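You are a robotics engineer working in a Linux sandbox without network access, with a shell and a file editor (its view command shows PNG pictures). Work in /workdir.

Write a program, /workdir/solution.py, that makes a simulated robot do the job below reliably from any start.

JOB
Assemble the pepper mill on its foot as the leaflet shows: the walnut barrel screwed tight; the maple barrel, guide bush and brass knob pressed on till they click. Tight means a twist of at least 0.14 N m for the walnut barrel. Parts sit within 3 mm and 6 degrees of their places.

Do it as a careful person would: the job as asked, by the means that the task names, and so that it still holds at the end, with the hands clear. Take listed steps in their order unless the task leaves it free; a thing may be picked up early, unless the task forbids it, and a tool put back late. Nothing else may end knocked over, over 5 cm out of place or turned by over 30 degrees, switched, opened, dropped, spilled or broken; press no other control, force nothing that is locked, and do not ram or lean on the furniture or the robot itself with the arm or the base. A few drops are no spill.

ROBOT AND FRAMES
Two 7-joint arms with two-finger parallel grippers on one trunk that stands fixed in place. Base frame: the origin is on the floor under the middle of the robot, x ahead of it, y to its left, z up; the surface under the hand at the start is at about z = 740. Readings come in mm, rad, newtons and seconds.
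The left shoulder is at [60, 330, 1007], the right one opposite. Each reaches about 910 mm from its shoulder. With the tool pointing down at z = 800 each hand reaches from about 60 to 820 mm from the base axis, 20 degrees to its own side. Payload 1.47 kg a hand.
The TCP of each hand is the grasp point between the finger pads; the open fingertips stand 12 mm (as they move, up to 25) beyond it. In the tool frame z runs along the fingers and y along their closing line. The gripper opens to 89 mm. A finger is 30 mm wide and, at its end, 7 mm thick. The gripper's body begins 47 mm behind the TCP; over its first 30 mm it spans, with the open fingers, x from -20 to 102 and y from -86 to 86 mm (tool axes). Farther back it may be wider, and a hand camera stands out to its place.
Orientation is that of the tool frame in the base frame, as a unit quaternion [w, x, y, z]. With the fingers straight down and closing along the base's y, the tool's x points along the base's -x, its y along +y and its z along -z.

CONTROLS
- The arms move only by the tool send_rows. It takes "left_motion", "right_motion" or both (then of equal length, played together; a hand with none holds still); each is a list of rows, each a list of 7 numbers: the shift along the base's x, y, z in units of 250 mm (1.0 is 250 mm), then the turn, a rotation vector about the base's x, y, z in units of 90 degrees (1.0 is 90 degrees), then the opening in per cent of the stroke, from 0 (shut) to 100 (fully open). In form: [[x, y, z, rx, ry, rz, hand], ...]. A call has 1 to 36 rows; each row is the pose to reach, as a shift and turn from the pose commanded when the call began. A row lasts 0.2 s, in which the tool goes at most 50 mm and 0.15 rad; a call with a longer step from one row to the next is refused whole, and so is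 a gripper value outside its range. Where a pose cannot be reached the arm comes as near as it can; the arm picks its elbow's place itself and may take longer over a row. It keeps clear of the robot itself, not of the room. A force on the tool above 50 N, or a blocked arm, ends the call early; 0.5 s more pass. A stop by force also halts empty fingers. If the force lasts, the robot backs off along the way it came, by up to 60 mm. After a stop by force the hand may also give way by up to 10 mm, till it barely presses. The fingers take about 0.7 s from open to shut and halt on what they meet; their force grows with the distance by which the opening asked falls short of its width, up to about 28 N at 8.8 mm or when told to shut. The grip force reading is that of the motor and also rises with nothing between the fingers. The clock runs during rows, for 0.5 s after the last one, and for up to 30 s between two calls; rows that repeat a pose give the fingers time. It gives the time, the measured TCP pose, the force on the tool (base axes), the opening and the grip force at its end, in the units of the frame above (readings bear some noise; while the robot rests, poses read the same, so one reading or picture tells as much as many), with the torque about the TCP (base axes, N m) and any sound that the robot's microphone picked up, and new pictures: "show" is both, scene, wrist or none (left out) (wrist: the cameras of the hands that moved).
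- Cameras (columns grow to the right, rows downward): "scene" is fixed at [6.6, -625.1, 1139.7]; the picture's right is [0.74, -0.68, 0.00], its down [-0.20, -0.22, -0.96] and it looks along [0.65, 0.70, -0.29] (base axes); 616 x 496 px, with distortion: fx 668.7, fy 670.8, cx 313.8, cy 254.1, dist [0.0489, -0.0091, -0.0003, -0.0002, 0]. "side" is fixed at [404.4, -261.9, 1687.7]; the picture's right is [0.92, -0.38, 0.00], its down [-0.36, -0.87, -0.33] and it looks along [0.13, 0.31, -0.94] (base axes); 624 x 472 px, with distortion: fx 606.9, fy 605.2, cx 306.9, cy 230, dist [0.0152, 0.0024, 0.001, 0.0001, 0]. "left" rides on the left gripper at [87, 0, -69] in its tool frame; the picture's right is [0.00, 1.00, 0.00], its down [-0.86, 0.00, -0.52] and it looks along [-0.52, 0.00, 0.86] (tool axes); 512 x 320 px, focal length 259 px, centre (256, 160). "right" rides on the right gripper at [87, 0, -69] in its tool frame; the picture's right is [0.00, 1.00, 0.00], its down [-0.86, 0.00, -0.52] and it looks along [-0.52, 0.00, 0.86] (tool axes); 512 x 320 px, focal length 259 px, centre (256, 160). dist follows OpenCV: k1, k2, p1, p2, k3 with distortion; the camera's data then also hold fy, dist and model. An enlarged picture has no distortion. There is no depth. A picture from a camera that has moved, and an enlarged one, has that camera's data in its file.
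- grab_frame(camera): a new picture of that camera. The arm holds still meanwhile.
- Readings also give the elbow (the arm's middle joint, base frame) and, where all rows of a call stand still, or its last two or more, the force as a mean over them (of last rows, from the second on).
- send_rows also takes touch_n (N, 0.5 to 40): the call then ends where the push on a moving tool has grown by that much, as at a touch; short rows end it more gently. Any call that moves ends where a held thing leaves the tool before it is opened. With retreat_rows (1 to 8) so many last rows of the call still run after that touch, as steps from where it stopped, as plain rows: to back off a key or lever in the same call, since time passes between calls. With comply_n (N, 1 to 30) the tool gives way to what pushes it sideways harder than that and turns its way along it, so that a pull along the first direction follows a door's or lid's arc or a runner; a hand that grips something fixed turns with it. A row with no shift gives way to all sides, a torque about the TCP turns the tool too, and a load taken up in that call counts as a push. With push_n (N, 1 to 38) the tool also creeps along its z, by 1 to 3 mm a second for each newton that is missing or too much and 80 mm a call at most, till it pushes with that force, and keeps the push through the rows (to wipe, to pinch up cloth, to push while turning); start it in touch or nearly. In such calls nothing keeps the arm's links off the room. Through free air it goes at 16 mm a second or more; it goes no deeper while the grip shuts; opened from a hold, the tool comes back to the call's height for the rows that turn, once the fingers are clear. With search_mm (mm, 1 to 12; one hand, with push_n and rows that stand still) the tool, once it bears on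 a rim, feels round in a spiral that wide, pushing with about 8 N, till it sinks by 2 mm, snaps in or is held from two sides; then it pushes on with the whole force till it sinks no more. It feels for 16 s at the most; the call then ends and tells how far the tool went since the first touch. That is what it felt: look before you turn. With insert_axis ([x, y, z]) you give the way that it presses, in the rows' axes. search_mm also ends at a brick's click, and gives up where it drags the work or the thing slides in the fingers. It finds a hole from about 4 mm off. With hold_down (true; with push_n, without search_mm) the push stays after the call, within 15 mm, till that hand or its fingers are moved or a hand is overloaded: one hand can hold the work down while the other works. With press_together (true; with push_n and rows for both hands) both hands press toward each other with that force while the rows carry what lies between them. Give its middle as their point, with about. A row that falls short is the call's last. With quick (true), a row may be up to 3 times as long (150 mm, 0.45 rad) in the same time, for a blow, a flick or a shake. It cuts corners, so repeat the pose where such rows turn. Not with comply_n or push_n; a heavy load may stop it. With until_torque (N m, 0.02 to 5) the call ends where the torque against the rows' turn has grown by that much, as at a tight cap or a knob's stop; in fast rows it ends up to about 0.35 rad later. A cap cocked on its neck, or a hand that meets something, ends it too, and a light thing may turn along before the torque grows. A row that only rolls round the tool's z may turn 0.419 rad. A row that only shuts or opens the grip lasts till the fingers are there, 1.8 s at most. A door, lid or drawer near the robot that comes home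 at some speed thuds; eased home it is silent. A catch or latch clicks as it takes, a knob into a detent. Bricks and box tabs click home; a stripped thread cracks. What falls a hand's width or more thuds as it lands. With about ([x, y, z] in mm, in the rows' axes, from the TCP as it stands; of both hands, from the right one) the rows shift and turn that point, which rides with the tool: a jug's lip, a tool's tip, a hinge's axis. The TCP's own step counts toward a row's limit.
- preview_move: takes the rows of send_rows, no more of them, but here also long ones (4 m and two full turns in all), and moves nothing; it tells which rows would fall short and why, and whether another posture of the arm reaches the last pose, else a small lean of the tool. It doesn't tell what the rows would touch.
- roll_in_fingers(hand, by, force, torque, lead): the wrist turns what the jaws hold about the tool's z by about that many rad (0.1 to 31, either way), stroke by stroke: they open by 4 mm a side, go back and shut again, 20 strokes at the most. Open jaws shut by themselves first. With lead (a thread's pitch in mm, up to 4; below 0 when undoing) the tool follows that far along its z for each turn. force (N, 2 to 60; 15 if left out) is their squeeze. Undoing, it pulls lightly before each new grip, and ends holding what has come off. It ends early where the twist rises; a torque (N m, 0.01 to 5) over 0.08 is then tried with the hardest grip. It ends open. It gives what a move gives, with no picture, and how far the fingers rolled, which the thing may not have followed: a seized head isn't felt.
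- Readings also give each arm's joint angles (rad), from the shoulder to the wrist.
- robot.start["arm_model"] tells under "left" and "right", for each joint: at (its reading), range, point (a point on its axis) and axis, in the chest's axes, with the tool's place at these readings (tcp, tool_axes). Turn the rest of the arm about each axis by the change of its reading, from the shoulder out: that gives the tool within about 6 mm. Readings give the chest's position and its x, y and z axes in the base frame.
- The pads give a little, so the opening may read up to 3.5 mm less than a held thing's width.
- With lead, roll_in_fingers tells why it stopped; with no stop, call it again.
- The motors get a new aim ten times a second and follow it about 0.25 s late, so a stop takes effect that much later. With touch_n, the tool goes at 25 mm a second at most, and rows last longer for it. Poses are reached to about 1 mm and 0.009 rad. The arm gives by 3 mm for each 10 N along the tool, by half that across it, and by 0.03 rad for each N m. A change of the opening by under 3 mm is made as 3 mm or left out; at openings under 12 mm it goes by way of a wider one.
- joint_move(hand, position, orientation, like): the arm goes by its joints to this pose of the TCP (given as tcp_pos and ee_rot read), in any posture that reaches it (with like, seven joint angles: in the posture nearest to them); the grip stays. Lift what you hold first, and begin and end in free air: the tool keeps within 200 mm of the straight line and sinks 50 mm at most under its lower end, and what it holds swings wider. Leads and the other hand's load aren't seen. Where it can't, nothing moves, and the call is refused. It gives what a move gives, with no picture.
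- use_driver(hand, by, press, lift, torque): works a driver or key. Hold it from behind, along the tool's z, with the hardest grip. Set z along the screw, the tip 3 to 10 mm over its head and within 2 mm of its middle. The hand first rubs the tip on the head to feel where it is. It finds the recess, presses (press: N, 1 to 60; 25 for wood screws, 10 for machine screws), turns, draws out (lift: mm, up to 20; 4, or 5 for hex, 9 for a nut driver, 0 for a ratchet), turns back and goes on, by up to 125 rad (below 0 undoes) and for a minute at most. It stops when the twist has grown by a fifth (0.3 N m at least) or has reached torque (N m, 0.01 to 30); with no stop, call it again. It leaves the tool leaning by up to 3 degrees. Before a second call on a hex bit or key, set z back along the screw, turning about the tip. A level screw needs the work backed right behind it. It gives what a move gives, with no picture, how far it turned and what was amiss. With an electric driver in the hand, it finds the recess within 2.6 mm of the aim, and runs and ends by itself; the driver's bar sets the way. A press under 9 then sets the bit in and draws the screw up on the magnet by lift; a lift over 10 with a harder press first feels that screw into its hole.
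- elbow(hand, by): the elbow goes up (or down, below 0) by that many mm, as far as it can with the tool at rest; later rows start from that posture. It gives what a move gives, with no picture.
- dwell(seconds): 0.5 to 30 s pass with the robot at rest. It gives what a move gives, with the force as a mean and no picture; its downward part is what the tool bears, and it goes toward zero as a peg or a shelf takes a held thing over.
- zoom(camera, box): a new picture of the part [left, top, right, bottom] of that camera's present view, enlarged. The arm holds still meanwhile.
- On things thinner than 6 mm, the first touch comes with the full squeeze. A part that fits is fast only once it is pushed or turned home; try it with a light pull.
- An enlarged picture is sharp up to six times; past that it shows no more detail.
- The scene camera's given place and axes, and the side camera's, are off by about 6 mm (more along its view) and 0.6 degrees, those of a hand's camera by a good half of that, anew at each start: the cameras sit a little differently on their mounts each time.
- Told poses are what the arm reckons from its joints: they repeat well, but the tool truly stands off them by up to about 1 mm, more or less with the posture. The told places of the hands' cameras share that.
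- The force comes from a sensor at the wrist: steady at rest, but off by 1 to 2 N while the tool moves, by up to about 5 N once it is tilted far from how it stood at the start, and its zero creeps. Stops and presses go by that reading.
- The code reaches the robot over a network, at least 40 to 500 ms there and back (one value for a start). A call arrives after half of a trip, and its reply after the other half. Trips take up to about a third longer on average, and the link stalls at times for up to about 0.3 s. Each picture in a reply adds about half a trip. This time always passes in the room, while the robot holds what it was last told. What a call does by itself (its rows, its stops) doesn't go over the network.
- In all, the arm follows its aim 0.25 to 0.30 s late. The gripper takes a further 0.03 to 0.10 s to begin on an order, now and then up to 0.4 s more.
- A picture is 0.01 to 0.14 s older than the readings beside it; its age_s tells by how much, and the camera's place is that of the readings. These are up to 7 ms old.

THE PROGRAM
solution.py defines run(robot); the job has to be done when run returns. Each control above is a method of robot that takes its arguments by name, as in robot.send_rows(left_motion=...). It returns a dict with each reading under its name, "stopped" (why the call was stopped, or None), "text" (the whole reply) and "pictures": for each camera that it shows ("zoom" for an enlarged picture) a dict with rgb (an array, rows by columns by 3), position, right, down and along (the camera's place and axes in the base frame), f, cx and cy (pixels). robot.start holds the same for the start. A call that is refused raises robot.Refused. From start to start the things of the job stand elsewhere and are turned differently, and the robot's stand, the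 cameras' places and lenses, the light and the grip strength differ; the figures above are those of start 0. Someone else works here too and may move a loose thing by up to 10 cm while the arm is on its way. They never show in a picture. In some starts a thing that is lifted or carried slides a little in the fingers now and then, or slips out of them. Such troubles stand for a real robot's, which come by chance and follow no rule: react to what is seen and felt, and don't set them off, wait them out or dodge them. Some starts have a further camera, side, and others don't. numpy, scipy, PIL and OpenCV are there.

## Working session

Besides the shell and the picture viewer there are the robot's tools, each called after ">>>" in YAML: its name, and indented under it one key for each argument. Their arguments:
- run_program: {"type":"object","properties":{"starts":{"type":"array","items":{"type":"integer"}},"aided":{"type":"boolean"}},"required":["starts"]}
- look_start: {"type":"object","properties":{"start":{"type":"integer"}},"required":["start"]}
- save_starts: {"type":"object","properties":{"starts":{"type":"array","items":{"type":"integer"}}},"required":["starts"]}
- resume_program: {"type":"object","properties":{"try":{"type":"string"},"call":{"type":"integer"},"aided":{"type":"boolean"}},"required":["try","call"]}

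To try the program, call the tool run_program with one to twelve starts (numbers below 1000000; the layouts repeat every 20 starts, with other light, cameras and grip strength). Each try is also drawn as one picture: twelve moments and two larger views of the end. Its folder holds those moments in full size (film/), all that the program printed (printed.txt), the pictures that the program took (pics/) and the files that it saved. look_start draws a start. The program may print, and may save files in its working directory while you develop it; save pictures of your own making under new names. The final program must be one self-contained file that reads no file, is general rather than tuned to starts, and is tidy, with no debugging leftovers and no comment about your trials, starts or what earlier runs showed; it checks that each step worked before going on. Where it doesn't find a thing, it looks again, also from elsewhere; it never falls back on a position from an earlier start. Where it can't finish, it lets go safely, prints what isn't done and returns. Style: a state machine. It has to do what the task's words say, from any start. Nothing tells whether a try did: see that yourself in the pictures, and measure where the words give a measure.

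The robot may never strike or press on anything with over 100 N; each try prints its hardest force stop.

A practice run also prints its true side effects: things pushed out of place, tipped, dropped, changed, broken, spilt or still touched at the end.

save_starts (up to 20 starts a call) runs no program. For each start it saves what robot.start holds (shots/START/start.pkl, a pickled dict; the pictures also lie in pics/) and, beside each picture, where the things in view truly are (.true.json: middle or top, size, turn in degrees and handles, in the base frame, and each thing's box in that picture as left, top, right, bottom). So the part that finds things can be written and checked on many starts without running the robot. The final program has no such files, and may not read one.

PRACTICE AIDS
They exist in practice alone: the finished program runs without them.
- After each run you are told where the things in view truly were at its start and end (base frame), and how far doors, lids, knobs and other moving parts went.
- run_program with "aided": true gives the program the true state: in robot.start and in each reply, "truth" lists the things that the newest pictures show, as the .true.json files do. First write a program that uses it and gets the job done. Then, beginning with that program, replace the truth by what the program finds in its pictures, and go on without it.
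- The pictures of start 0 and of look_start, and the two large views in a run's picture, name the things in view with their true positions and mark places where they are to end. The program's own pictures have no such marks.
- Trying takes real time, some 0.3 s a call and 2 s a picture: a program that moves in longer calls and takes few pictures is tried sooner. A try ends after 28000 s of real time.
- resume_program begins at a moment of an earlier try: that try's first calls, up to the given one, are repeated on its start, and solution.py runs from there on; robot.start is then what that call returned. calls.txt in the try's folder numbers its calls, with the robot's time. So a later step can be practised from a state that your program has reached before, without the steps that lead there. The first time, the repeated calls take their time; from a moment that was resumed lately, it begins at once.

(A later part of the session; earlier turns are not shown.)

>>> run_program:
  starts: [227,311,332,353,374,395,416,437,458,479,500]

```text
start 227: the program ran to its end; ended at 904 s after 494 calls; force stops 0; side effects: none; picture: runs/040_start227/film.png
truly, at the start (base frame, mm): mill foot middle [660.0, 5.0, 766.0], turned -90.0 degrees; grinder shaft middle [710.0, 100.0, 830.0], turned -90.0 degrees; coil spring middle [535.0, 95.0, 761.0], turned -90.0 degrees; ring burr middle [535.0, 185.0, 765.0], turned -90.0 degrees; blue spring seat middle [625.0, 105.0, 758.0], turned -90.0 degrees; purple band middle [535.0, -95.0, 758.0], turned -90.0 degrees; domed mill head middle [640.0, -190.0, 771.0], turned -90.0 degrees; steel collar middle [615.0, -100.0, 758.0], turned -90.0 degrees; walnut barrel middle [705.0, -100.0, 788.0],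 turned -90.0 degrees; maple barrel middle [705.0, 190.0, 775.0], turned -90.0 degrees; guide bush middle [535.0, -185.0, 762.0], turned -90.0 degrees; brass knob middle [615.0, 190.0, 763.0], turned -90.0 degrees; assembly board middle [620.0, 5.0, 747.0], turned -90.0 degrees; yellow cloth middle [645.0, 460.0, 762.0], its own corners [[588.0, 520.0, 741.0], [539.0, 419.0, 744.0], [724.0, 459.0, 741.0], [688.0, 572.0, 741.0]], 24% lying open
truly, at the end (base frame, mm): mill foot middle [661.0, 7.0, 766.0], turned -90.0 degrees; grinder shaft middle [661.0, 7.0, 838.0], turned -100.0 degrees; coil spring middle [661.0, 7.0, 783.0], turned -94.0 degrees; ring burr middle [661.0, 7.0, 773.0], turned -101.0 degrees; blue spring seat middle [661.0, 7.0, 794.0], turned -87.0 degrees; purple band middle [661.0, 8.0, 825.0], turned -88.0 degrees; domed mill head middle [661.0, 7.0, 888.0], turned -74.0 degrees; steel collar middle [661.0, 7.0, 909.0], turned -84.0 degrees; walnut barrel middle [661.0, 7.0, 804.0], turned -87.0 degrees; maple barrel middle [661.0, 7.0, 850.0], turned -107.0 degrees; guide bush middle [661.0, 7.0, 872.0], turned -78.0 degrees; brass knob middle [661.0, 7.0, 923.0], turned -104.0 degrees; yellow cloth middle [645.0, 460.0, 762.0], its own corners [[588.0, 520.0, 741.0], [539.0, 419.0, 744.0], [724.0, 459.0, 741.0], [688.0, 572.0, 741.0]], 24% lying open

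start 311: the program ran to its end; ended at 859 s after 475 calls; force stops 0; side effects: none; picture: runs/040_start311/film.png
truly, at the start (base frame, mm): mill foot middle [601.0, -44.0, 766.0], turned -89.0 degrees; grinder shaft middle [650.0, 52.0, 830.0], turned -89.0 degrees; coil spring middle [475.0, 44.0, 761.0], turned -89.0 degrees; ring burr middle [473.0, 134.0, 765.0], turned -89.0 degrees; blue spring seat middle [565.0, 56.0, 758.0], turned -89.0 degrees; purple band middle [478.0, -146.0, 758.0], turned -89.0 degrees; domed mill head middle [584.0, -239.0, 771.0], turned -89.0 degrees; steel collar middle [558.0, -150.0, 758.0], turned -89.0 degrees; walnut barrel middle [648.0, -148.0, 788.0], turned -89.0 degrees; maple barrel middle [643.0, 142.0, 775.0], turned -89.0 degrees; guide bush middle [479.0, -236.0, 762.0], turned -89.0 degrees; brass knob middle [553.0, 140.0, 763.0], turned -89.0 degrees; assembly board middle [561.0, -45.0, 747.0], turned -89.0 degrees
truly, at the end (base frame, mm): mill foot middle [601.0, -45.0, 766.0], turned -91.0 degrees; grinder shaft middle [601.0, -45.0, 838.0], turned -99.0 degrees; coil spring middle [601.0, -45.0, 783.0], turned -91.0 degrees; ring burr middle [601.0, -44.0, 773.0], turned -97.0 degrees; blue spring seat middle [601.0, -45.0, 794.0], turned -97.0 degrees; purple band middle [601.0, -44.0, 825.0], turned -85.0 degrees; domed mill head middle [601.0, -45.0, 888.0], turned -70.0 degrees; steel collar middle [601.0, -45.0, 909.0], turned -84.0 degrees; walnut barrel middle [601.0, -45.0, 804.0], turned -95.0 degrees; maple barrel middle [601.0, -45.0, 850.0], turned -106.0 degrees; guide bush middle [601.0, -45.0, 872.0], turned -74.0 degrees; brass knob middle [601.0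, -45.0, 923.0], turned -103.0 degrees; yellow cloth middle [595.0, 410.0, 762.0], its own corners [[538.0, 470.0, 741.0], [489.0, 369.0, 744.0], [673.0, 409.0, 741.0], [638.0, 522.0, 741.0]], 24% lying open; assembly board middle [561.0, -45.0, 747.0], turned -89.0 degrees

start 332: the program ran to its end; ended at 901 s after 483 calls; force stops 0; side effects: none; picture: runs/040_start332/film.png
truly, at the start (base frame, mm): mill foot middle [617.0, 54.0, 766.0], turned -89.0 degrees; grinder shaft middle [664.0, 150.0, 830.0], turned -89.0 degrees; coil spring middle [490.0, 141.0, 761.0], turned -89.0 degrees; ring burr middle [487.0, 231.0, 765.0], turned -89.0 degrees; blue spring seat middle [579.0, 153.0, 758.0], turned -89.0 degrees; purple band middle [494.0, -49.0, 758.0], turned -89.0 degrees; domed mill head middle [601.0, -141.0, 771.0], turned -89.0 degrees; steel collar middle [574.0, -52.0, 758.0], turned -89.0 degrees; walnut barrel middle [664.0, -50.0, 788.0], turned -89.0 degrees; maple barrel middle [657.0, 240.0, 775.0], turned -89.0 degrees; guide bush middle [496.0, -139.0, 762.0], turned -89.0 degrees; brass knob middle [567.0, 238.0, 763.0], turned -89.0 degrees; assembly board middle [577.0, 53.0, 747.0], turned -89.0 degrees; yellow cloth middle [595.0, 510.0, 762.0], its own corners [[538.0, 570.0, 741.0], [489.0, 469.0, 744.0], [674.0, 509.0, 741.0], [638.0, 622.0, 741.0]], 24% lying open
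truly, at the end (base frame, mm): mill foot middle [617.0, 54.0, 766.0], turned -90.0 degrees; grinder shaft middle [617.0, 54.0, 838.0], turned -102.0 degrees; coil spring middle [618.0, 53.0, 783.0], turned -93.0 degrees; ring burr middle [618.0, 54.0, 773.0], turned -104.0 degrees; blue spring seat middle [618.0, 53.0, 794.0], turned -88.0 degrees; purple band middle [617.0, 54.0, 825.0], turned -87.0 degrees; domed mill head middle [618.0, 54.0, 888.0], turned -73.0 degrees; steel collar middle [617.0, 54.0, 909.0], turned -82.0 degrees; walnut barrel middle [617.0, 54.0, 804.0], turned -79.0 degrees; maple barrel middle [617.0, 54.0, 850.0], turned -107.0 degrees; guide bush middle [617.0, 54.0, 872.0], turned -90.0 degrees; brass knob middle [617.0, 54.0, 923.0], turned -105.0 degrees; yellow cloth middle [595.0, 510.0, 762.0], its own corners [[538.0, 570.0, 741.0], [489.0, 469.0, 744.0], [674.0, 509.0, 741.0], [638.0, 622.0, 741.0]], 24% lying open; assembly board middle [577.0, 53.0, 747.0], turned -89.0 degrees
Setback: the guide bush is not where it should be

start 353: the program ran to its end; ended at 871 s after 484 calls; force stops 0; side effects: none; picture: runs/040_start353/film.png
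truly, at the start (base frame, mm): mill foot middle [601.0, 106.0, 766.0], turned -87.0 degrees; grinder shaft middle [646.0, 204.0, 830.0], turned -87.0 degrees; coil spring middle [471.0, 190.0, 761.0], turned -87.0 degrees; ring burr middle [467.0, 280.0, 765.0], turned -87.0 degrees; blue spring seat middle [561.0, 205.0, 758.0], turned -87.0 degrees; purple band middle [481.0, 1.0, 758.0], turned -87.0 degrees; domed mill head middle [590.0, -89.0, 771.0], turned -87.0 degrees; steel collar middle [561.0, -1.0, 758.0], turned -87.0 degrees; walnut barrel middle [651.0, 4.0, 788.0], turned -87.0 degrees; maple barrel middle [636.0, 293.0, 775.0], turned -87.0 degrees; guide bush middle [485.0, -89.0, 762.0], turned -87.0 degrees; brass knob middle [547.0, 289.0, 763.0], turned -87.0 degrees; assembly board middle [561.0, 105.0, 747.0], turned -87.0 degrees
truly, at the end (base frame, mm): mill foot middle [602.0, 108.0, 766.0], turned -87.0 degrees; grinder shaft middle [602.0, 108.0, 838.0], turned -104.0 degrees; coil spring middle [602.0, 109.0, 783.0], turned -98.0 degrees; ring burr middle [602.0, 108.0, 773.0], turned -115.0 degrees; blue spring seat middle [602.0, 108.0, 794.0], turned -87.0 degrees; purple band middle [602.0, 107.0, 825.0], turned -71.0 degrees; domed mill head middle [602.0, 108.0, 888.0], turned -70.0 degrees; steel collar middle [602.0, 108.0, 909.0], turned -79.0 degrees; walnut barrel middle [602.0, 108.0, 804.0], turned -76.0 degrees; maple barrel middle [602.0, 108.0, 850.0], turned -106.0 degrees; guide bush middle [602.0, 108.0, 872.0], turned -78.0 degrees; brass knob middle [602.0, 108.0, 923.0], turned -104.0 degrees; yellow cloth middle [595.0, 560.0, 762.0], its own corners [[538.0, 620.0, 741.0], [489.0, 519.0, 744.0], [674.0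, 559.0, 741.0], [638.0, 672.0, 741.0]], 24% lying open; assembly board middle [561.0, 105.0, 747.0], turned -87.0 degrees

start 374: the program ran to its end; ended at 995 s after 494 calls; force stops 0; side effects: none; picture: runs/040_start374/film.png
truly, at the start (base frame, mm): mill foot middle [510.0, 5.0, 766.0], turned -90.0 degrees; grinder shaft middle [560.0, 100.0, 830.0], turned -90.0 degrees; coil spring middle [385.0, 95.0, 761.0], turned -90.0 degrees; ring burr middle [385.0, 185.0, 765.0], turned -90.0 degrees; blue spring seat middle [475.0, 105.0, 758.0], turned -90.0 degrees; purple band middle [385.0, -95.0, 758.0], turned -90.0 degrees; domed mill head middle [490.0, -190.0, 771.0], turned -90.0 degrees; steel collar middle [465.0, -100.0, 758.0], turned -90.0 degrees; walnut barrel middle [555.0, -100.0, 788.0], turned -90.0 degrees; maple barrel middle [555.0, 190.0, 775.0], turned -90.0 degrees; guide bush middle [385.0, -185.0, 762.0], turned -90.0 degrees; brass knob middle [465.0, 190.0, 763.0], turned -90.0 degrees; assembly board middle [470.0, 5.0, 747.0], turned -90.0 degrees; yellow cloth middle [495.0, 460.0, 762.0], its own corners [[438.0, 520.0, 741.0], [389.0, 419.0, 744.0], [574.0, 459.0, 741.0], [538.0, 572.0, 741.0]], 24% lying open; leaflet middle [766.0, 53.0, 873.0], turned -88.0 degrees; blue t-shirt middle [752.0, 457.0, 784.0], its own corners (two of the hem, then the upper outer ends) [[658.0, 449.0, 743.0], [762.0, 476.0, 742.0], [671.0, 329.0, 752.0], [683.0, 517.0, 741.0]], the middle of its top edge [862.0, 425.0, 745.0], 12% lying open
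truly, at the end (base frame, mm): mill foot middle [512.0, 4.0, 766.0], turned -90.0 degrees; grinder shaft middle [512.0, 4.0, 838.0], turned -101.0 degrees; coil spring middle [512.0, 4.0, 783.0], turned -91.0 degrees; ring burr middle [512.0, 4.0, 773.0], turned -100.0 degrees; blue spring seat middle [512.0, 4.0, 794.0], turned -98.0 degrees; purple band middle [512.0, 4.0, 825.0], turned -89.0 degrees; domed mill head middle [512.0, 4.0, 888.0], turned -72.0 degrees; steel collar middle [512.0, 4.0, 909.0], turned -83.0 degrees; walnut barrel middle [512.0, 4.0, 804.0], turned -81.0 degrees; maple barrel middle [512.0, 4.0, 850.0], turned -110.0 degrees; guide bush middle [512.0, 4.0, 872.0], turned -77.0 degrees; brass knob middle [512.0, 4.0, 923.0], turned -107.0 degrees; yellow cloth middle [495.0, 460.0, 762.0], its own corners [[438.0, 520.0, 741.0], [389.0, 419.0, 744.0], [574.0, 459.0, 741.0], [538.0, 572.0, 741.0]], 24% lying open; assembly board middle [470.0, 5.0, 747.0], turned -90.0 degrees

start 395: the program ran to its end; ended at 1015 s after 524 calls; force stops 0; side effects: none; picture: runs/040_start395/film.png
truly, at the start (base frame, mm): mill foot middle [532.0, -46.0, 766.0], turned -88.0 degrees; grinder shaft middle [580.0, 50.0, 830.0], turned -88.0 degrees; coil spring middle [405.0, 40.0, 761.0], turned -88.0 degrees; ring burr middle [402.0, 130.0, 765.0], turned -88.0 degrees; blue spring seat middle [495.0, 53.0, 758.0], turned -88.0 degrees; purple band middle [410.0, -150.0, 758.0], turned -88.0 degrees; domed mill head middle [518.0, -242.0, 771.0], turned -88.0 degrees; steel collar middle [490.0, -152.0, 758.0], turned -88.0 degrees; walnut barrel middle [580.0, -150.0, 788.0], turned -88.0 degrees; maple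 barrel middle [572.0, 140.0, 775.0], turned -88.0 degrees; guide bush middle [413.0, -240.0, 762.0], turned -88.0 degrees; brass knob middle [482.0, 137.0, 763.0], turned -88.0 degrees; assembly board middle [492.0, -47.0, 747.0], turned -88.0 degrees; yellow cloth middle [495.0, 410.0, 762.0], its own corners [[438.0, 470.0, 741.0], [389.0, 369.0, 744.0], [573.0, 409.0, 741.0], [538.0, 522.0, 741.0]], 24% lying open; leaflet middle [778.0, -78.0, 873.0], turned -88.0 degrees
truly, at the end (base frame, mm): mill foot middle [535.0, -46.0, 766.0], turned -88.0 degrees; grinder shaft middle [535.0, -46.0, 838.0], turned -99.0 degrees; coil spring middle [536.0, -46.0, 783.0], turned -114.0 degrees; ring burr middle [535.0, -45.0, 773.0], turned -121.0 degrees; blue spring seat middle [535.0, -45.0, 794.0], turned -109.0 degrees; purple band middle [534.0, -46.0, 825.0], turned -85.0 degrees; domed mill head middle [535.0, -46.0, 888.0], turned -68.0 degrees; steel collar middle [534.0, -46.0, 909.0], turned -81.0 degrees; walnut barrel middle [535.0, -46.0, 804.0], turned -94.0 degrees; maple barrel middle [535.0, -46.0, 850.0], turned -106.0 degrees; guide bush middle [535.0, -46.0, 872.0], turned -72.0 degrees; brass knob middle [535.0, -46.0, 923.0], turned -101.0 degrees; yellow cloth middle [495.0, 410.0, 762.0], its own corners [[438.0, 470.0, 741.0], [389.0, 369.0, 744.0], [573.0, 409.0, 741.0], [538.0, 522.0, 741.0]], 24% lying open; assembly board middle [492.0, -47.0, 747.0], turned -88.0 degrees
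Setback: the maple barrel is not where it should be

start 416: the program ran to its end; ended at 947 s after 524 calls; force stops 0; side effects: none; picture: runs/040_start416/film.png
truly, at the start (base frame, mm): mill foot middle [670.0, -42.0, 766.0], turned -88.0 degrees; grinder shaft middle [717.0, 55.0, 830.0], turned -88.0 degrees; coil spring middle [542.0, 44.0, 761.0], turned -88.0 degrees; ring burr middle [540.0, 134.0, 765.0], turned -88.0 degrees; blue spring seat middle [632.0, 57.0, 758.0], turned -88.0 degrees; purple band middle [548.0, -146.0, 758.0], turned -88.0 degrees; domed mill head middle [656.0, -237.0, 771.0], turned -88.0 degrees; steel collar middle [628.0, -148.0, 758.0], turned -88.0 degrees; walnut barrel middle [718.0, -145.0, 788.0], turned -88.0 degrees; maple barrel middle [709.0, 144.0, 775.0], turned -88.0 degrees; guide bush middle [551.0, -236.0, 762.0], turned -88.0 degrees; brass knob middle [619.0, 142.0, 763.0], turned -88.0 degrees; assembly board middle [630.0, -43.0, 747.0], turned -88.0 degrees
truly, at the end (base frame, mm): mill foot middle [671.0, -41.0, 766.0], turned -88.0 degrees; grinder shaft middle [670.0, -41.0, 838.0], turned -95.0 degrees; coil spring middle [670.0, -42.0, 783.0], turned -90.0 degrees; ring burr middle [671.0, -41.0, 773.0], turned -97.0 degrees; blue spring seat middle [670.0, -41.0, 794.0], turned -94.0 degrees; purple band middle [671.0, -41.0, 825.0], turned -106.0 degrees; domed mill head middle [671.0, -41.0, 888.0], turned -14.0 degrees; steel collar middle [671.0, -41.0, 909.0], turned -80.0 degrees; walnut barrel middle [671.0, -41.0, 804.0], turned -93.0 degrees; maple barrel middle [671.0, -41.0, 850.0], turned -104.0 degrees; guide bush middle [671.0, -41.0, 872.0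], turned -74.0 degrees; brass knob middle [670.0, -41.0, 923.0], turned -111.0 degrees; yellow cloth middle [645.0, 410.0, 762.0], its own corners [[588.0, 470.0, 741.0], [539.0, 369.0, 744.0], [723.0, 409.0, 741.0], [688.0, 522.0, 741.0]], 24% lying open
Setback: the purple band is not where it should be
Setback: the domed head slipped out of the fingers

start 437: the program ran to its end; ended at 895 s after 478 calls; force stops 0; side effects: none; picture: runs/040_start437/film.png
truly, at the start (base frame, mm): mill foot middle [610.0, -45.0, 766.0], turned -90.0 degrees; grinder shaft middle [660.0, 50.0, 830.0], turned -90.0 degrees; coil spring middle [485.0, 45.0, 761.0], turned -90.0 degrees; ring burr middle [485.0, 135.0, 765.0], turned -90.0 degrees; blue spring seat middle [575.0, 55.0, 758.0], turned -90.0 degrees; purple band middle [485.0, -145.0, 758.0], turned -90.0 degrees; domed mill head middle [590.0, -240.0, 771.0], turned -90.0 degrees; steel collar middle [565.0, -150.0, 758.0], turned -90.0 degrees; walnut barrel middle [655.0, -150.0, 788.0], turned -90.0 degrees; maple barrel middle [655.0, 140.0, 775.0], turned -90.0 degrees; guide bush middle [485.0, -235.0, 762.0], turned -90.0 degrees; brass knob middle [565.0, 140.0, 763.0], turned -90.0 degrees; assembly board middle [570.0, -45.0, 747.0], turned -90.0 degrees; yellow cloth middle [595.0, 410.0, 762.0], its own corners [[538.0, 470.0, 741.0], [489.0, 369.0, 744.0], [673.0, 409.0, 741.0], [638.0, 522.0, 741.0]], 24% lying open
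truly, at the end (base frame, mm): mill foot middle [610.0, -45.0, 766.0], turned -91.0 degrees; grinder shaft middle [610.0, -46.0, 838.0], turned -99.0 degrees; coil spring middle [610.0, -46.0, 783.0], turned -92.0 degrees; ring burr middle [611.0, -45.0, 773.0], turned -96.0 degrees; blue spring seat middle [610.0, -46.0, 794.0], turned -97.0 degrees; purple band middle [610.0, -45.0, 825.0], turned -86.0 degrees; domed mill head middle [610.0, -45.0, 888.0], turned -72.0 degrees; steel collar middle [610.0, -45.0, 909.0], turned -82.0 degrees; walnut barrel middle [610.0, -45.0, 804.0], turned -97.0 degrees; maple barrel middle [610.0, -45.0, 850.0], turned -106.0 degrees; guide bush middle [610.0, -45.0, 872.0], turned -75.0 degrees; brass knob middle [610.0, -46.0, 923.0], turned -104.0 degrees; yellow cloth middle [595.0, 410.0, 762.0], its own corners [[538.0, 470.0, 741.0], [489.0, 369.0, 744.0], [673.0, 409.0, 741.0], [638.0, 522.0, 741.0]], 24% lying open; assembly board middle [570.0, -45.0, 747.0], turned -90.0 degrees

start 458: the program ran to its end; ended at 982 s after 503 calls; force stops 0; side effects: none; picture: runs/040_start458/film.png
truly, at the start (base frame, mm): mill foot middle [510.0, 55.0, 766.0], turned -90.0 degrees; grinder shaft middle [560.0, 150.0, 830.0], turned -90.0 degrees; coil spring middle [385.0, 145.0, 761.0], turned -90.0 degrees; ring burr middle [385.0, 235.0, 765.0], turned -90.0 degrees; blue spring seat middle [475.0, 155.0, 758.0], turned -90.0 degrees; purple band middle [385.0, -45.0, 758.0], turned -90.0 degrees; domed mill head middle [490.0, -140.0, 771.0], turned -90.0 degrees; steel collar middle [465.0, -50.0, 758.0], turned -90.0 degrees; walnut barrel middle [555.0, -50.0, 788.0], turned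 -90.0 degrees; maple barrel middle [555.0, 240.0, 775.0], turned -90.0 degrees; guide bush middle [385.0, -135.0, 762.0], turned -90.0 degrees; brass knob middle [465.0, 240.0, 763.0], turned -90.0 degrees; assembly board middle [470.0, 55.0, 747.0], turned -90.0 degrees; yellow cloth middle [495.0, 510.0, 762.0], its own corners [[438.0, 570.0, 741.0], [389.0, 469.0, 744.0], [574.0, 509.0, 741.0], [538.0, 622.0, 741.0]], 24% lying open; leaflet middle [736.0, 99.0, 873.0], turned -88.0 degrees
truly, at the end (base frame, mm): mill foot middle [511.0, 54.0, 766.0], turned -91.0 degrees; grinder shaft middle [512.0, 54.0, 838.0], turned -103.0 degrees; coil spring middle [512.0, 54.0, 783.0], turned -98.0 degrees; ring burr middle [511.0, 55.0, 773.0], turned -106.0 degrees; blue spring seat middle [511.0, 54.0, 794.0], turned -90.0 degrees; purple band middle [511.0, 55.0, 825.0], turned -91.0 degrees; domed mill head middle [511.0, 54.0, 888.0], turned -73.0 degrees; steel collar middle [511.0, 54.0, 909.0], turned -85.0 degrees; walnut barrel middle [511.0, 54.0, 804.0], turned -77.0 degrees; maple barrel middle [511.0, 54.0, 850.0], turned -111.0 degrees; guide bush middle [511.0, 54.0, 872.0], turned -80.0 degrees; brass knob middle [512.0, 54.0, 923.0], turned -108.0 degrees; yellow cloth middle [495.0, 510.0, 762.0], its own corners [[438.0, 570.0, 741.0], [389.0, 469.0, 744.0], [574.0, 509.0, 741.0], [538.0, 622.0, 741.0]], 24% lying open; assembly board middle [470.0, 55.0, 747.0], turned -90.0 degrees
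Setback: the coil spring has turned in the fingers

start 479: the program ran to its end; ended at 1096 s after 568 calls; force stops 0; side effects: none; picture: runs/040_start479/film.png
truly, at the start (base frame, mm): mill foot middle [680.0, 6.0, 766.0], turned -88.0 degrees; grinder shaft middle [727.0, 103.0, 830.0], turned -88.0 degrees; coil spring middle [553.0, 93.0, 761.0], turned -88.0 degrees; ring burr middle [550.0, 183.0, 765.0], turned -88.0 degrees; blue spring seat middle [642.0, 105.0, 758.0], turned -88.0 degrees; purple band middle [558.0, -97.0, 758.0], turned -88.0 degrees; domed mill head middle [666.0, -189.0, 771.0], turned -88.0 degrees; steel collar middle [638.0, -100.0, 758.0], turned -88.0 degrees; walnut barrel middle [728.0, -97.0, 788.0], turned -88.0 degrees; maple barrel middle [720.0, 193.0, 775.0], turned -88.0 degrees; guide bush middle [561.0, -187.0, 762.0], turned -88.0 degrees; brass knob middle [630.0, 190.0, 763.0], turned -88.0 degrees; assembly board middle [640.0, 5.0, 747.0], turned -88.0 degrees
truly, at the end (base frame, mm): mill foot middle [682.0, 8.0, 766.0], turned -89.0 degrees; grinder shaft middle [682.0, 7.0, 838.0], turned -98.0 degrees; coil spring middle [683.0, 7.0, 783.0], turned -95.0 degrees; ring burr middle [682.0, 7.0, 773.0], turned -106.0 degrees; blue spring seat middle [682.0, 7.0, 794.0], turned -89.0 degrees; purple band middle [682.0, 8.0, 825.0], turned -85.0 degrees; domed mill head middle [682.0, 8.0, 888.0], turned -72.0 degrees; steel collar middle [682.0, 7.0, 909.0], turned -72.0 degrees; walnut barrel middle [682.0, 8.0, 804.0], turned -99.0 degrees; maple barrel middle [682.0, 8.0, 850.0], turned -105.0 degrees; guide bush middle [682.0, 8.0, 872.0], turned -77.0 degrees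; brass knob middle [682.0, 7.0, 923.0], turned -102.0 degrees; yellow cloth middle [645.0, 460.0, 762.0], its own corners [[588.0, 520.0, 741.0], [539.0, 419.0, 744.0], [724.0, 459.0, 741.0], [688.0, 572.0, 741.0]], 24% lying open

start 500: the program ran to its end; ended at 1306 s after 725 calls; force stops 0; side effects: none; picture: runs/040_start500/film.png
truly, at the start (base frame, mm): mill foot middle [610.0, -45.0, 766.0], turned -90.0 degrees; grinder shaft middle [660.0, 50.0, 830.0], turned -90.0 degrees; coil spring middle [485.0, 45.0, 761.0], turned -90.0 degrees; ring burr middle [485.0, 135.0, 765.0], turned -90.0 degrees; blue spring seat middle [575.0, 55.0, 758.0], turned -90.0 degrees; purple band middle [485.0, -145.0, 758.0], turned -90.0 degrees; domed mill head middle [590.0, -240.0, 771.0], turned -90.0 degrees; steel collar middle [565.0, -150.0, 758.0], turned -90.0 degrees; walnut barrel middle [655.0, -150.0, 788.0], turned -90.0 degrees; maple barrel middle [655.0, 140.0, 775.0], turned -90.0 degrees; guide bush middle [485.0, -235.0, 762.0], turned -90.0 degrees; brass knob middle [565.0, 140.0, 763.0], turned -90.0 degrees; assembly board middle [570.0, -45.0, 747.0], turned -90.0 degrees
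truly, at the end (base frame, mm): mill foot middle [610.0, -46.0, 766.0], turned -91.0 degrees; grinder shaft middle [610.0, -47.0, 838.0], turned -100.0 degrees; coil spring middle [610.0, -47.0, 783.0], turned -93.0 degrees; ring burr middle [610.0, -46.0, 773.0], turned -96.0 degrees; blue spring seat middle [610.0, -47.0, 794.0], turned -98.0 degrees; purple band middle [610.0, -46.0, 825.0], turned -87.0 degrees; domed mill head middle [610.0, -47.0, 888.0], turned -77.0 degrees; steel collar middle [610.0, -46.0, 909.0], turned -83.0 degrees; walnut barrel middle [610.0, -46.0, 804.0], turned -97.0 degrees; maple barrel middle [610.0, -46.0, 850.0], turned -107.0 degrees; guide bush middle [610.0, -46.0, 872.0], turned -75.0 degrees; brass knob middle [610.0, -47.0, 923.0], turned -104.0 degrees; yellow cloth middle [595.0, 410.0, 762.0], its own corners [[538.0, 470.0, 741.0], [489.0, 369.0, 744.0], [673.0, 409.0, 741.0], [638.0, 522.0, 741.0]], 24% lying open; assembly board middle [570.0, -45.0, 747.0], turned -90.0 degrees
Setback: the domed head is not where it should be
```

View /workdir/runs/040_start500/film.png

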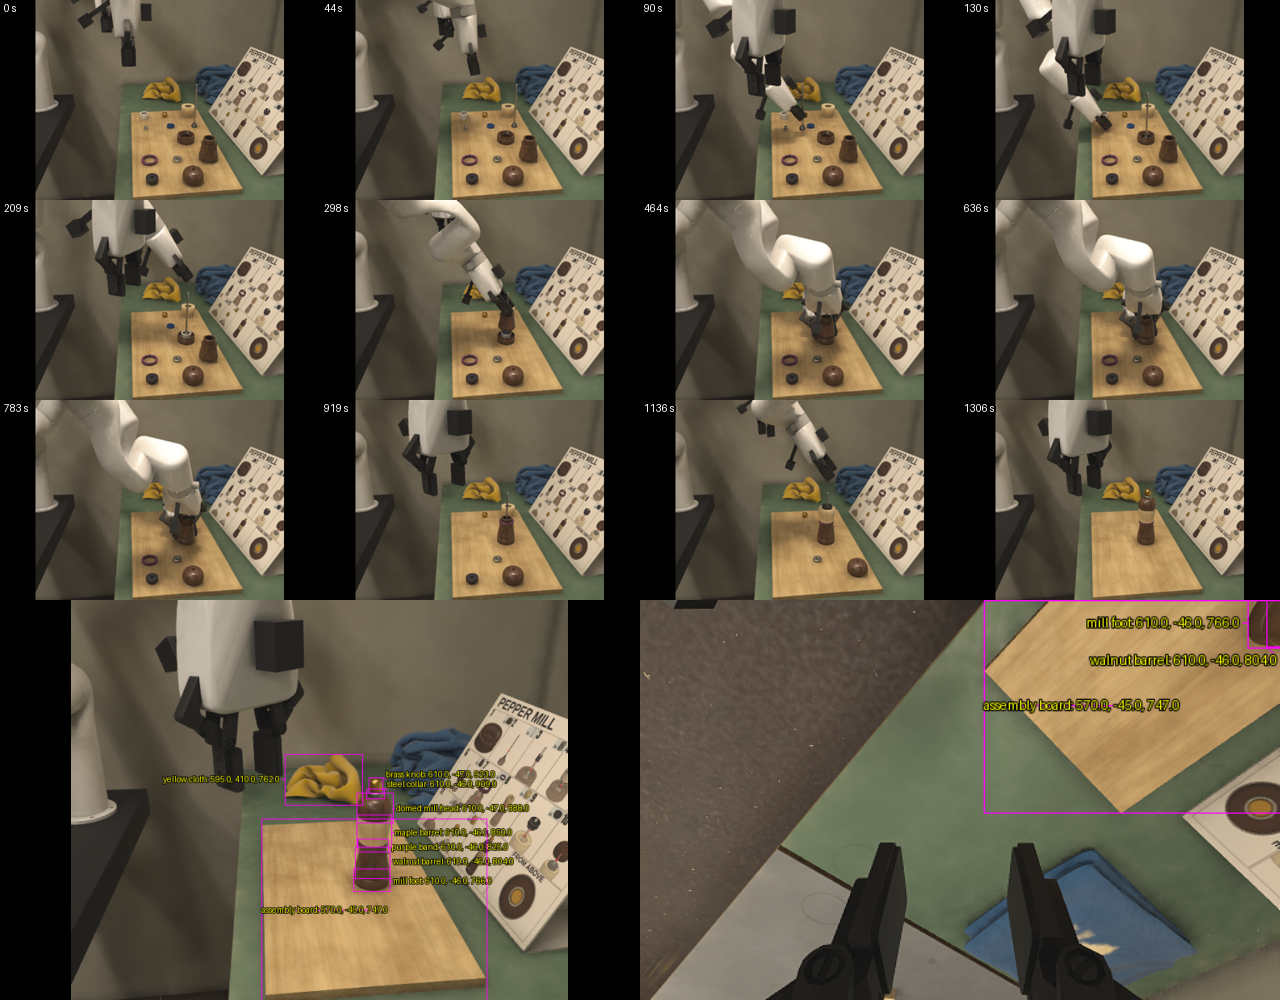

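```bash
cd /workdir; cp solution.py final_v2.py; ls runs/040_start500; for r in runs/040_*; do echo $r $(cat $r/printed.txt | tr '\n' '|'); done; sed -n 135,470p src/h_job.py
```

```text
calls.txt
film
film.png
pics
printed.txt
solution.py
runs/040_start227
runs/040_start311
runs/040_start332 Setback: the guide bush is not where it should be|
runs/040_start353
runs/040_start374
runs/040_start395 Setback: the maple barrel is not where it should be|
runs/040_start416 Setback: the purple band is not where it should be|Setback: the domed head slipped out of the fingers|
runs/040_start437
runs/040_start458 Setback: the coil spring has turned in the fingers|
runs/040_start479
runs/040_start500 Setback: the domed head is not where it should be|
            self.work_with(hand)
            for offset in ((-250, 0, 360), (-195, 80, 285), (-195, -80, 285), (-170, 0, 270)):
                hand.move(board.mill + offset - rot @ hand.eye, rot)
                view = hand.look(shape.hull(pose_of(board.mill)), 14)
                sights.append(sight_of('foot', shape, view, pose_of(board.mill), doubt(5, 3, 0.004)))
            board.mill = np.r_[hand.calibrate_turn(sights)[:2], BOARD_HEIGHT]
            self.uncalibrated.pop()
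        return self.next_step()

    def search(self):
        """Look for the part in any attitude, patch by patch, from where it was last known outward."""
        board, shape, axes, best = self.board, shape_of(self.name), ways_to_rest(self.name), (0.62, None)
        board.loose.pop(self.name, None)
        self.proof = LIKELY
        start = board.middle if self.last_seen is None else self.last_seen[:2]
        for step in sorted(product(range(-440, 441, 110), range(-600, 601, 200)), key=np.linalg.norm):
            if best[0] > 0.8 or depth_inside(board.corners, start + step) < -80:
                continue
            patch = [[*start + step + corner, BOARD_HEIGHT] for corner in product((-80, 80), (-128, 128))]
            view = self.look_down(np.array(patch))
            bonus = 0.5 * board.oddness(view, 1.8 * shape.radius)
            for score, pose, _ in sightings(shape, self.part.tint, view, board.corners, 170, axes, bonus):
                tried = sum(np.linalg.norm(shape.middle(pose) - place) < 15 for place in self.in_vain)
                at_edge = abs(board.beyond(shape.middle(pose))) < shape.radius
                best = best_of([best, (score - 0.2 * tried - 0.07 * at_edge, pose)])
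        if best[1] is None:
            print(f'The {self.part.title} is not on the board or near it')
            self.tries += 2
            self.in_mill = True
            return self.return_to_mill
        self.suspect = best[1]
        return self.inspect

    def inspect(self):
        """Look down on the part from two sides, to be sure of it, of which end is which and of how it rests."""
        name, shape, middle = self.name, shape_of(self.name), shape_of(self.name).middle(self.suspect)
        self.in_vain.append(middle)
        views = [self.look_down(shape.hull(self.suspect), *stand, 14) for stand in ((130, 0), (40, 120))]
        spot, axes = np.r_[middle[:2], self.board.floor(middle[None])], [UP] if name in REVERSIBLE else [UP, -UP]
        if abs(self.suspect[5]) < 0.7:
            axes += [self.suspect[3:], -self.suspect[3:]]
        _, pose = best_of((sum(evidence(shape, view, pose) for view in views), pose)
                          for pose in (shape.resting(spot, axis) for axis in axes))
        sights = [sight_of(name, shape, view, pose, doubt(4, 3, 0.12)) for view in views]

        def axis_at(height):
            raised = [sight._replace(pose=pose_of(sight.pose[:3] + height * sight.pose[3:])) for sight in sights]
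            return crossing(raised, pose[:3] + height * pose[3:], [30, 30, 5])

        low, high = axis_at(0), axis_at(shape.top)
        axis = unit(high - low)
        axis = np.sign(axis[2]) * UP if abs(axis[2]) > 0.985 else axis
        pose = pose_of((low + high - shape.top * axis) / 2, axis)
        sunk = self.board.floor(shape.middle(pose)[None])[0] - shape.lowest(pose)
        self.board.loose[name] = pose_of(pose[:3] + (abs(sunk) < 3) * sunk * UP, axis)
        return self.choose

    # ------------------------------------------------------------ states that bring a part to the mill

    def choose(self):
        """Choose the hand, and its attitudes at the part and at the mill."""
        board, name, options = self.board, self.name, []
        for hand in self.hands:
            at_mill = [board.attitude_at_mill(hand, name, turns) for turns in (INWARD_TURNS, OUTWARD_TURNS)]
            for cost, pose, rot in ways_to_grip(hand, name, board.loose[name]):
                merit, mill_rot = at_mill[int(hand.turn(pose[:3], rot) > 180)]
                cost += 12 * sum(hand is other and np.trace(rot.T @ shunned) > 2.9 for other, shunned in self.shunned)
                options.append((merit + board.grip_merit(hand, name, pose, rot) - cost, hand, pose, rot, mill_rot))
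        _, hand, self.last_seen, self.pick_rot, self.mill_rot = best_of(options)
        self.work_with(hand)
        self.entrance = None
        fit_to_go_in = self.last_seen[5] > 0.98 or (name == 'shaft' and self.pick_rot[2, 0] > 0.3)
        return self.sight_mill if fit_to_go_in else self.pick

    def sight_mill(self):
        """See from two sides where the part has to enter."""
        hand, part, mill, rot = self.hand, self.part, self.board.mill, self.mill_rot
        on_rod, (ahead, left) = part.entry == ROD_TOP, heading(rot)
        self.entrance = Tracker('foot', self.board.stack_below(part.entry, part.entry), pose_of(mill + part.entry * UP),
                                0.03 if on_rod else 0.004)
        hand.asked = part.width + 18
        for side, spread in ((1, 5), (-1, 3)):
            stand = side * 40 * left if on_rod else side * 70 * left - 100 * ahead
            self.travel(hand, *grasp(self.name, pose_of(mill + (ROD_TOP + 27) * UP + stand), rot))
            self.entrance.look(hand, spread)
        return self.pick

    def pick(self):
        hand = self.hand
        pose = self.take(hand, self.name, shape_of(self.name), self.last_seen, self.pick_rot)
        if abs(pose[5]) < 0.7:
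            squared = unit(pose[3:] - hand.rot[:, 1] * (pose[3:] @ hand.rot[:, 1]))
            pose = swung(pose, self.part.grip + 8, squared)
        hand.hold(self.name, pose)
        self.board.loose.pop(self.name, None)
        self.in_vain = []
        if self.entrance:
            return self.carry
        return self.hand_over if pose[5] < -0.7 and self.name in WIDE else self.put_down

    def carry(self):
        """Take the part low over the board to beside the mill, and from there to over its entrance."""
        hand, mill, (ahead, left) = self.hand, self.board.mill, heading(self.mill_rot)
        beside = mill + 60 * (np.sign((hand.pos - mill) @ left) * left - ahead)
        self.cross(hand, *hand.carrying(pose_of(beside), self.mill_rot))
        self.travel(hand, *hand.carrying(pose_of(self.entrance.pose[:3] + 12 * UP), self.mill_rot))
        return self.aim

    def see_load(self, view):
        """Note where the part now sits in the fingers."""
        hand, shape, before = self.hand, shape_of(self.name), self.hand.load_pose()
        others = [swung(before, self.part.grip + 4, turn_by(angle * hand.rot[:, 1]) @ before[3:])
                  for angle in (-0.12, 0.12, -0.24, 0.24)] + [pose_of(before[:3] - 5 * UP, before[3:])]
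        sight = sight_of(self.name, shape, view, before, doubt(1.5, 1.5, 0.04), others)
        turned = np.linalg.norm(sight.pose[3:] - before[3:])
        if turned < (0.1 if self.name in DOMED else 0.008 + 2 * shape.rough / shape.radius):
            sight, turned = sight._replace(pose=swung(sight.pose, shape.top / 2, before[3:])), 0
        slid = turned > 0.03 or abs(sight.pose[2] - before[2]) > 1
        hand.hold(self.name, pose_of(crossing([sight], before[:3], np.full(3, 2.0 if slid else 0.45)), sight.pose[3:]))
        if (self.mill_rot @ hand.load[2])[2] < np.cos(np.radians(9)):
            raise Lost(f'the {self.part.title} has turned in the fingers')

    def see_load_and_entrance(self):
        hand, entrance, shape = self.hand, self.entrance, shape_of(self.name)
        view = hand.look(np.vstack([entrance.shape.hull(entrance.pose), shape.hull(hand.load_pose())]), 6)
        self.see_load(view)
        entrance.see(view.behind(shape, hand.load_pose()), 1.5)

    def aim(self):
        """Bring the part right over its entrance, by how the camera sees the two together."""
        hand = self.hand
        for _ in range(3):
            self.see_load_and_entrance()
            goal = pose_of(self.entrance.pose[:3] + self.nudge + 6 * UP)
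            miss = hand.load_pose() - goal
            hand.move(*hand.carrying(goal, self.mill_rot))
            if np.linalg.norm(miss[:2]) < 1.0 and np.linalg.norm(miss[3:]) < 0.015:
                break
        return self.lower

    def lower(self):
        """Feel the part into its place, slowly where it enters and where it lands, and let go."""
        hand, part = self.hand, self.part

        def height():
            return hand.load_pose()[2] - self.entrance.pose[2] + part.entry

        def goes_down(goal, pace, gently=False):
            for _ in range(3):
                if height() < max(goal, part.rest) + 1.5:
                    break
                touched = hand.sink(np.r_[hand.aim[:2], hand.pos[2] + max(goal, part.rest - 2) - height()], pace)
                if touched and height() > part.rest + 1.5 and hand.push(2.2 if gently else 7, 3) < (3 if gently else 1):
                    return False
            return True

        loose_at_first = part.entry > part.rest + 2
        if not goes_down(part.entry - 6, 1.2, loose_at_first and self.misses < 3):
            return self.back_off
        if goes_down(part.rest + 10, 5.0) and goes_down(part.rest - 2, 1.5) and not loose_at_first:
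            hand.push(10, 3)
        self.in_mill, self.gap, self.proof = True, max(height(), part.home) - part.home, LIKELY
        self.let_go(hand, part.width)
        return self.check

    def back_off(self):
        """Lift a part that has caught at its entrance. Aim by how it has tipped, or else try each way in turn."""
        hand, (ahead, left), before = self.hand, heading(self.mill_rot), self.hand.load[2]
        hand.move(hand.aim + (self.entrance.pose[2] + 8 - hand.load_pose()[2]) * UP)
        self.misses += 1
        if self.misses % 6 == 0:
            self.nudge = np.zeros(3)
            raise Setback(f'the {self.part.title} does not enter')
        self.see_load_and_entrance()
        tipped = hand.rot @ (hand.load[2] - before) * [1, 1, 0]
        if np.linalg.norm(tipped) > 0.012:
            self.nudge = self.nudge + (0.4 if self.name in PEGS else -0.4) * unit(tipped)
        else:
            self.nudge = 0.8 * (0 * UP, ahead, -ahead, left, -left)[self.misses % 6 - 1]
        return self.aim

    # ------------------------------------------------------------ states that fasten a part

    def viewpoint(self, rot):
        return grasp(self.name, pose_of(self.board.mill + self.part.home * UP), rot)[0] - 65 * rot[:, 2]

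    def return_to_mill(self):
        hand = self.nearest(self.board.mill)
        self.work_with(hand)
        _, rot = self.board.attitude_at_mill(hand, self.name, INWARD_TURNS)
        hand.asked = self.part.width + 13
        self.travel(hand, self.viewpoint(rot), rot)
        return self.check

    def see_on_mill(self):
        """The part's pose on the mill. Notes where the mill is and how far the part stands over its place."""
        board, part, hand, shape = self.board, self.part, self.hand, shape_of(self.name)
        below, home = board.stack_below(part.home), pose_of(board.mill + part.home * UP)
        points = [below.hull(pose_of(board.mill)), shape.hull(home), shape.hull(pose_of(home[:3] + self.gap * UP))]
        view = hand.look(np.vstack(points), 8)
        foot = sight_of('foot', below, view.behind(shape, home), pose_of(board.mill), doubt(2.5, 0.6, 0.004)).pose
        board.mill, home = np.r_[foot[:2], BOARD_HEIGHT], foot[:3] + part.home * UP
        others = [pose_of(home + self.gap * UP)]
        if part.entry < ROD_TOP:
            caught = pose_of(foot[:3] + max(part.entry - 6, part.home) * UP)
            others += [swung(caught, 4, turn_by(tip * axis) @ UP) for axis in heading(hand.rot) for tip in (0.22, -0.22)]
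        self.in_mill = False
        view = view.behind(below, foot)
        pose = sight_of(self.name, shape, view, pose_of(home), doubt(0.3, 4, 0.05), others, self.proof).pose
        if pose[2] < home[2] - 2.5:     # the fit has strayed into what lies below
            pose = sight_of(self.name, shape, view, pose_of(home), doubt(0.3, 0.7, 0.05), (), self.proof).pose
        self.in_mill, self.gap, self.proof = True, pose[2] - home[2], LIKELY
        return pose

    def check(self):
        """See how the part sits on the mill, and choose what it still needs."""
        name, part, pose = self.name, self.part, self.see_on_mill()
        upright = name in DOMED or pose[5] > np.cos(np.radians(4.5))
        seated = upright and self.gap < 1.8
        if not seated and part.entry < ROD_TOP and not self.presses and not (upright and part.straddle):
            print(f'The {part.title} sits askew')
            self.last_seen, self.pick_rot, self.entrance, self.in_mill = pose, self.hand.aim_rot, None, False
            return self.pick
        if name == 'walnut':
            if not (seated and self.tight):
                return self.hold_mill
        elif not seated or (part.clicks and not any(hand.clicks for hand in self.hands) and self.presses < 2):
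            return self.press
        self.board.built[name] = part.home
        self.begin_part()
        return self.next_step()

    def press(self):
        """Set the fingertips on the part's top, either side of the shaft, and press it home."""
        hand, part = self.hand, self.part
        self.presses += 1
        if self.presses > 3:
            raise Stuck(f'the {part.title} does not go home')
        rot, top = hand.aim_rot, self.board.mill + (part.home + self.gap + height_of(self.name)) * UP
        hand.grip(part.straddle)
        hand.move(grip_place(top, rot, part.straddle, 5, 0), rot, touch_n=TOUCH)
        if hand.sink(hand.aim - (10 + max(self.gap, 0)) * UP, 1.2):
            hand.push(HARDEST_PRESS if part.clicks else 10, 5 + max(self.gap, 0))
        hand.move(hand.aim + 5 * UP)
        hand.asked = part.width + 13
        hand.move(self.viewpoint(rot))
        return self.check

    def hold_mill(self):
        """For screwing, the hands face each other: the farther one takes the foot, the nearer one the barrel's neck."""
        board = self.board
        self.presses += 1
        if self.presses > 3:
            raise Stuck('the walnut barrel does not come tight')
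        for hand in (self.hand, self.other):
            self.park(hand, 305)
        self.hand = self.nearest(board.mill)
        _, rot = board.attitude_at_mill(self.other, 'foot', (303, 313, 293, 323, 283), 42)
        shape = stack_of({**board.built, 'walnut': self.part.home + self.gap}, (0, 60))
        board.mill = self.take(self.other, 'foot', shape, pose_of(board.mill), rot)[:3]
        self.last_seen = self.take(self.hand, 'walnut', Shape([OUTLINES['walnut']], (15, 70)),
                                   pose_of(board.mill + (self.part.home + self.gap) * UP),
                                   self.hand.attitude(board.mill, 315), 2.5)
        return self.screw

    def screw(self):
        """Turn the barrel clockwise, stroke by stroke, till it is tight."""
        turner, axis, drop = self.hand, self.last_seen[:3], 0.0
        first, last = turner.stroke_about(axis)
        arm = (turner.aim - axis) @ turner.aim_rot
        turns = (self.part.rest - self.part.home) / PITCH + 1
        for _ in range(int(turns * 360 / (first - last)) + 2):
            sweep = np.radians(turner.azimuth() - last)
            down = np.clip(self.gap - drop, 0, PITCH * sweep / (2 * np.pi))
            self.tight = turner.circle(axis, -sweep, down, 0.075, until_torque=0.14) and self.tighten(axis)
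            if self.tight:
                break
            drop += down
            turner.grip(self.part.width + 11)
            turner.circle(axis, np.radians(first - turner.azimuth()), 0, 0.12)
            turner.move(axis + attitude(first) @ arm - drop * UP, attitude(first))
            turner.grip(0)
        self.let_go(turner, self.part.width)
        self.let_go(self.other, PARTS['foot'].width)
        return self.check

    def twist(self, axis):
        """The clockwise torque on the barrel, as both wrists feel it."""
        reply, felt = self.robot.dwell(seconds=0.8), []
        for hand in (self.hand, self.other):
            hand.read(reply)
            felt.append(hand.torque[2] + np.cross(hand.pos - axis, hand.force)[2] / 1000)
        return (felt[0] - felt[1]) / 2

    def tighten(self, axis):
        """Creep on from a fresh grip. Tells whether the twist rose to what is needed."""
        self.hand.grip(self.part.width + 11)
        free = self.twist(axis)
        self.hand.grip(0)
        for _ in range(10):
            self.hand.circle(axis, -0.025, 0, 0.02, pressing=True)
            if self.twist(axis) - free > TIGHT:
                return True
        return False

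    # ------------------------------------------------------------ states that set things right, and the end

    def free_hands(self):
        """Open the fingers of hands that are down among the things, and draw back from the mill."""
        for hand in (self.hand, self.other):
            if hand.aim[2] < self.clear_level(hand, hand.aim, hand.aim_rot) - 10 and self.board.mill is not None:
                if np.linalg.norm((hand.aim - self.board.mill)[:2]) < 40:
                    self.let_go(hand, max(hand.opening, self.part.width if self.part else 0))
                else:
                    hand.grip(hand.opening + 13)

    def recover(self):
        if self.board.middle is None:
            return self.find_board
        if self.hand.load:
            return self.put_down
        self.free_hands()
        if self.board.mill is None:
            return self.find_fingers
        return self.survey if self.name else self.finish

    def hand_over(self):
        """Right an upturned part: hold it out with its top toward the other hand, which takes it from that side."""
        giver, taker, part, spot = self.hand, self.other, self.part, np.array([460, 0, 1040])
        giver.move(np.r_[giver.aim[:2], spot[2]])
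        giver.move(spot, giver.attitude(spot, min(giver.turn(giver.aim, giver.aim_rot), 220), 0))
        giver.move(spot, attitude(90 * giver.sign, TILT - 90))
        pose, ahead = giver.load_pose(), taker.sign * giver.rot[:, 1]
        pos = pose[:3] + (part.grip + 2 + finger_end(part.width)) * pose[3:]
        rot = np.c_[ahead, np.cross(ahead, pose[3:]), -pose[3:]]
        taker.asked = part.width + 18
```

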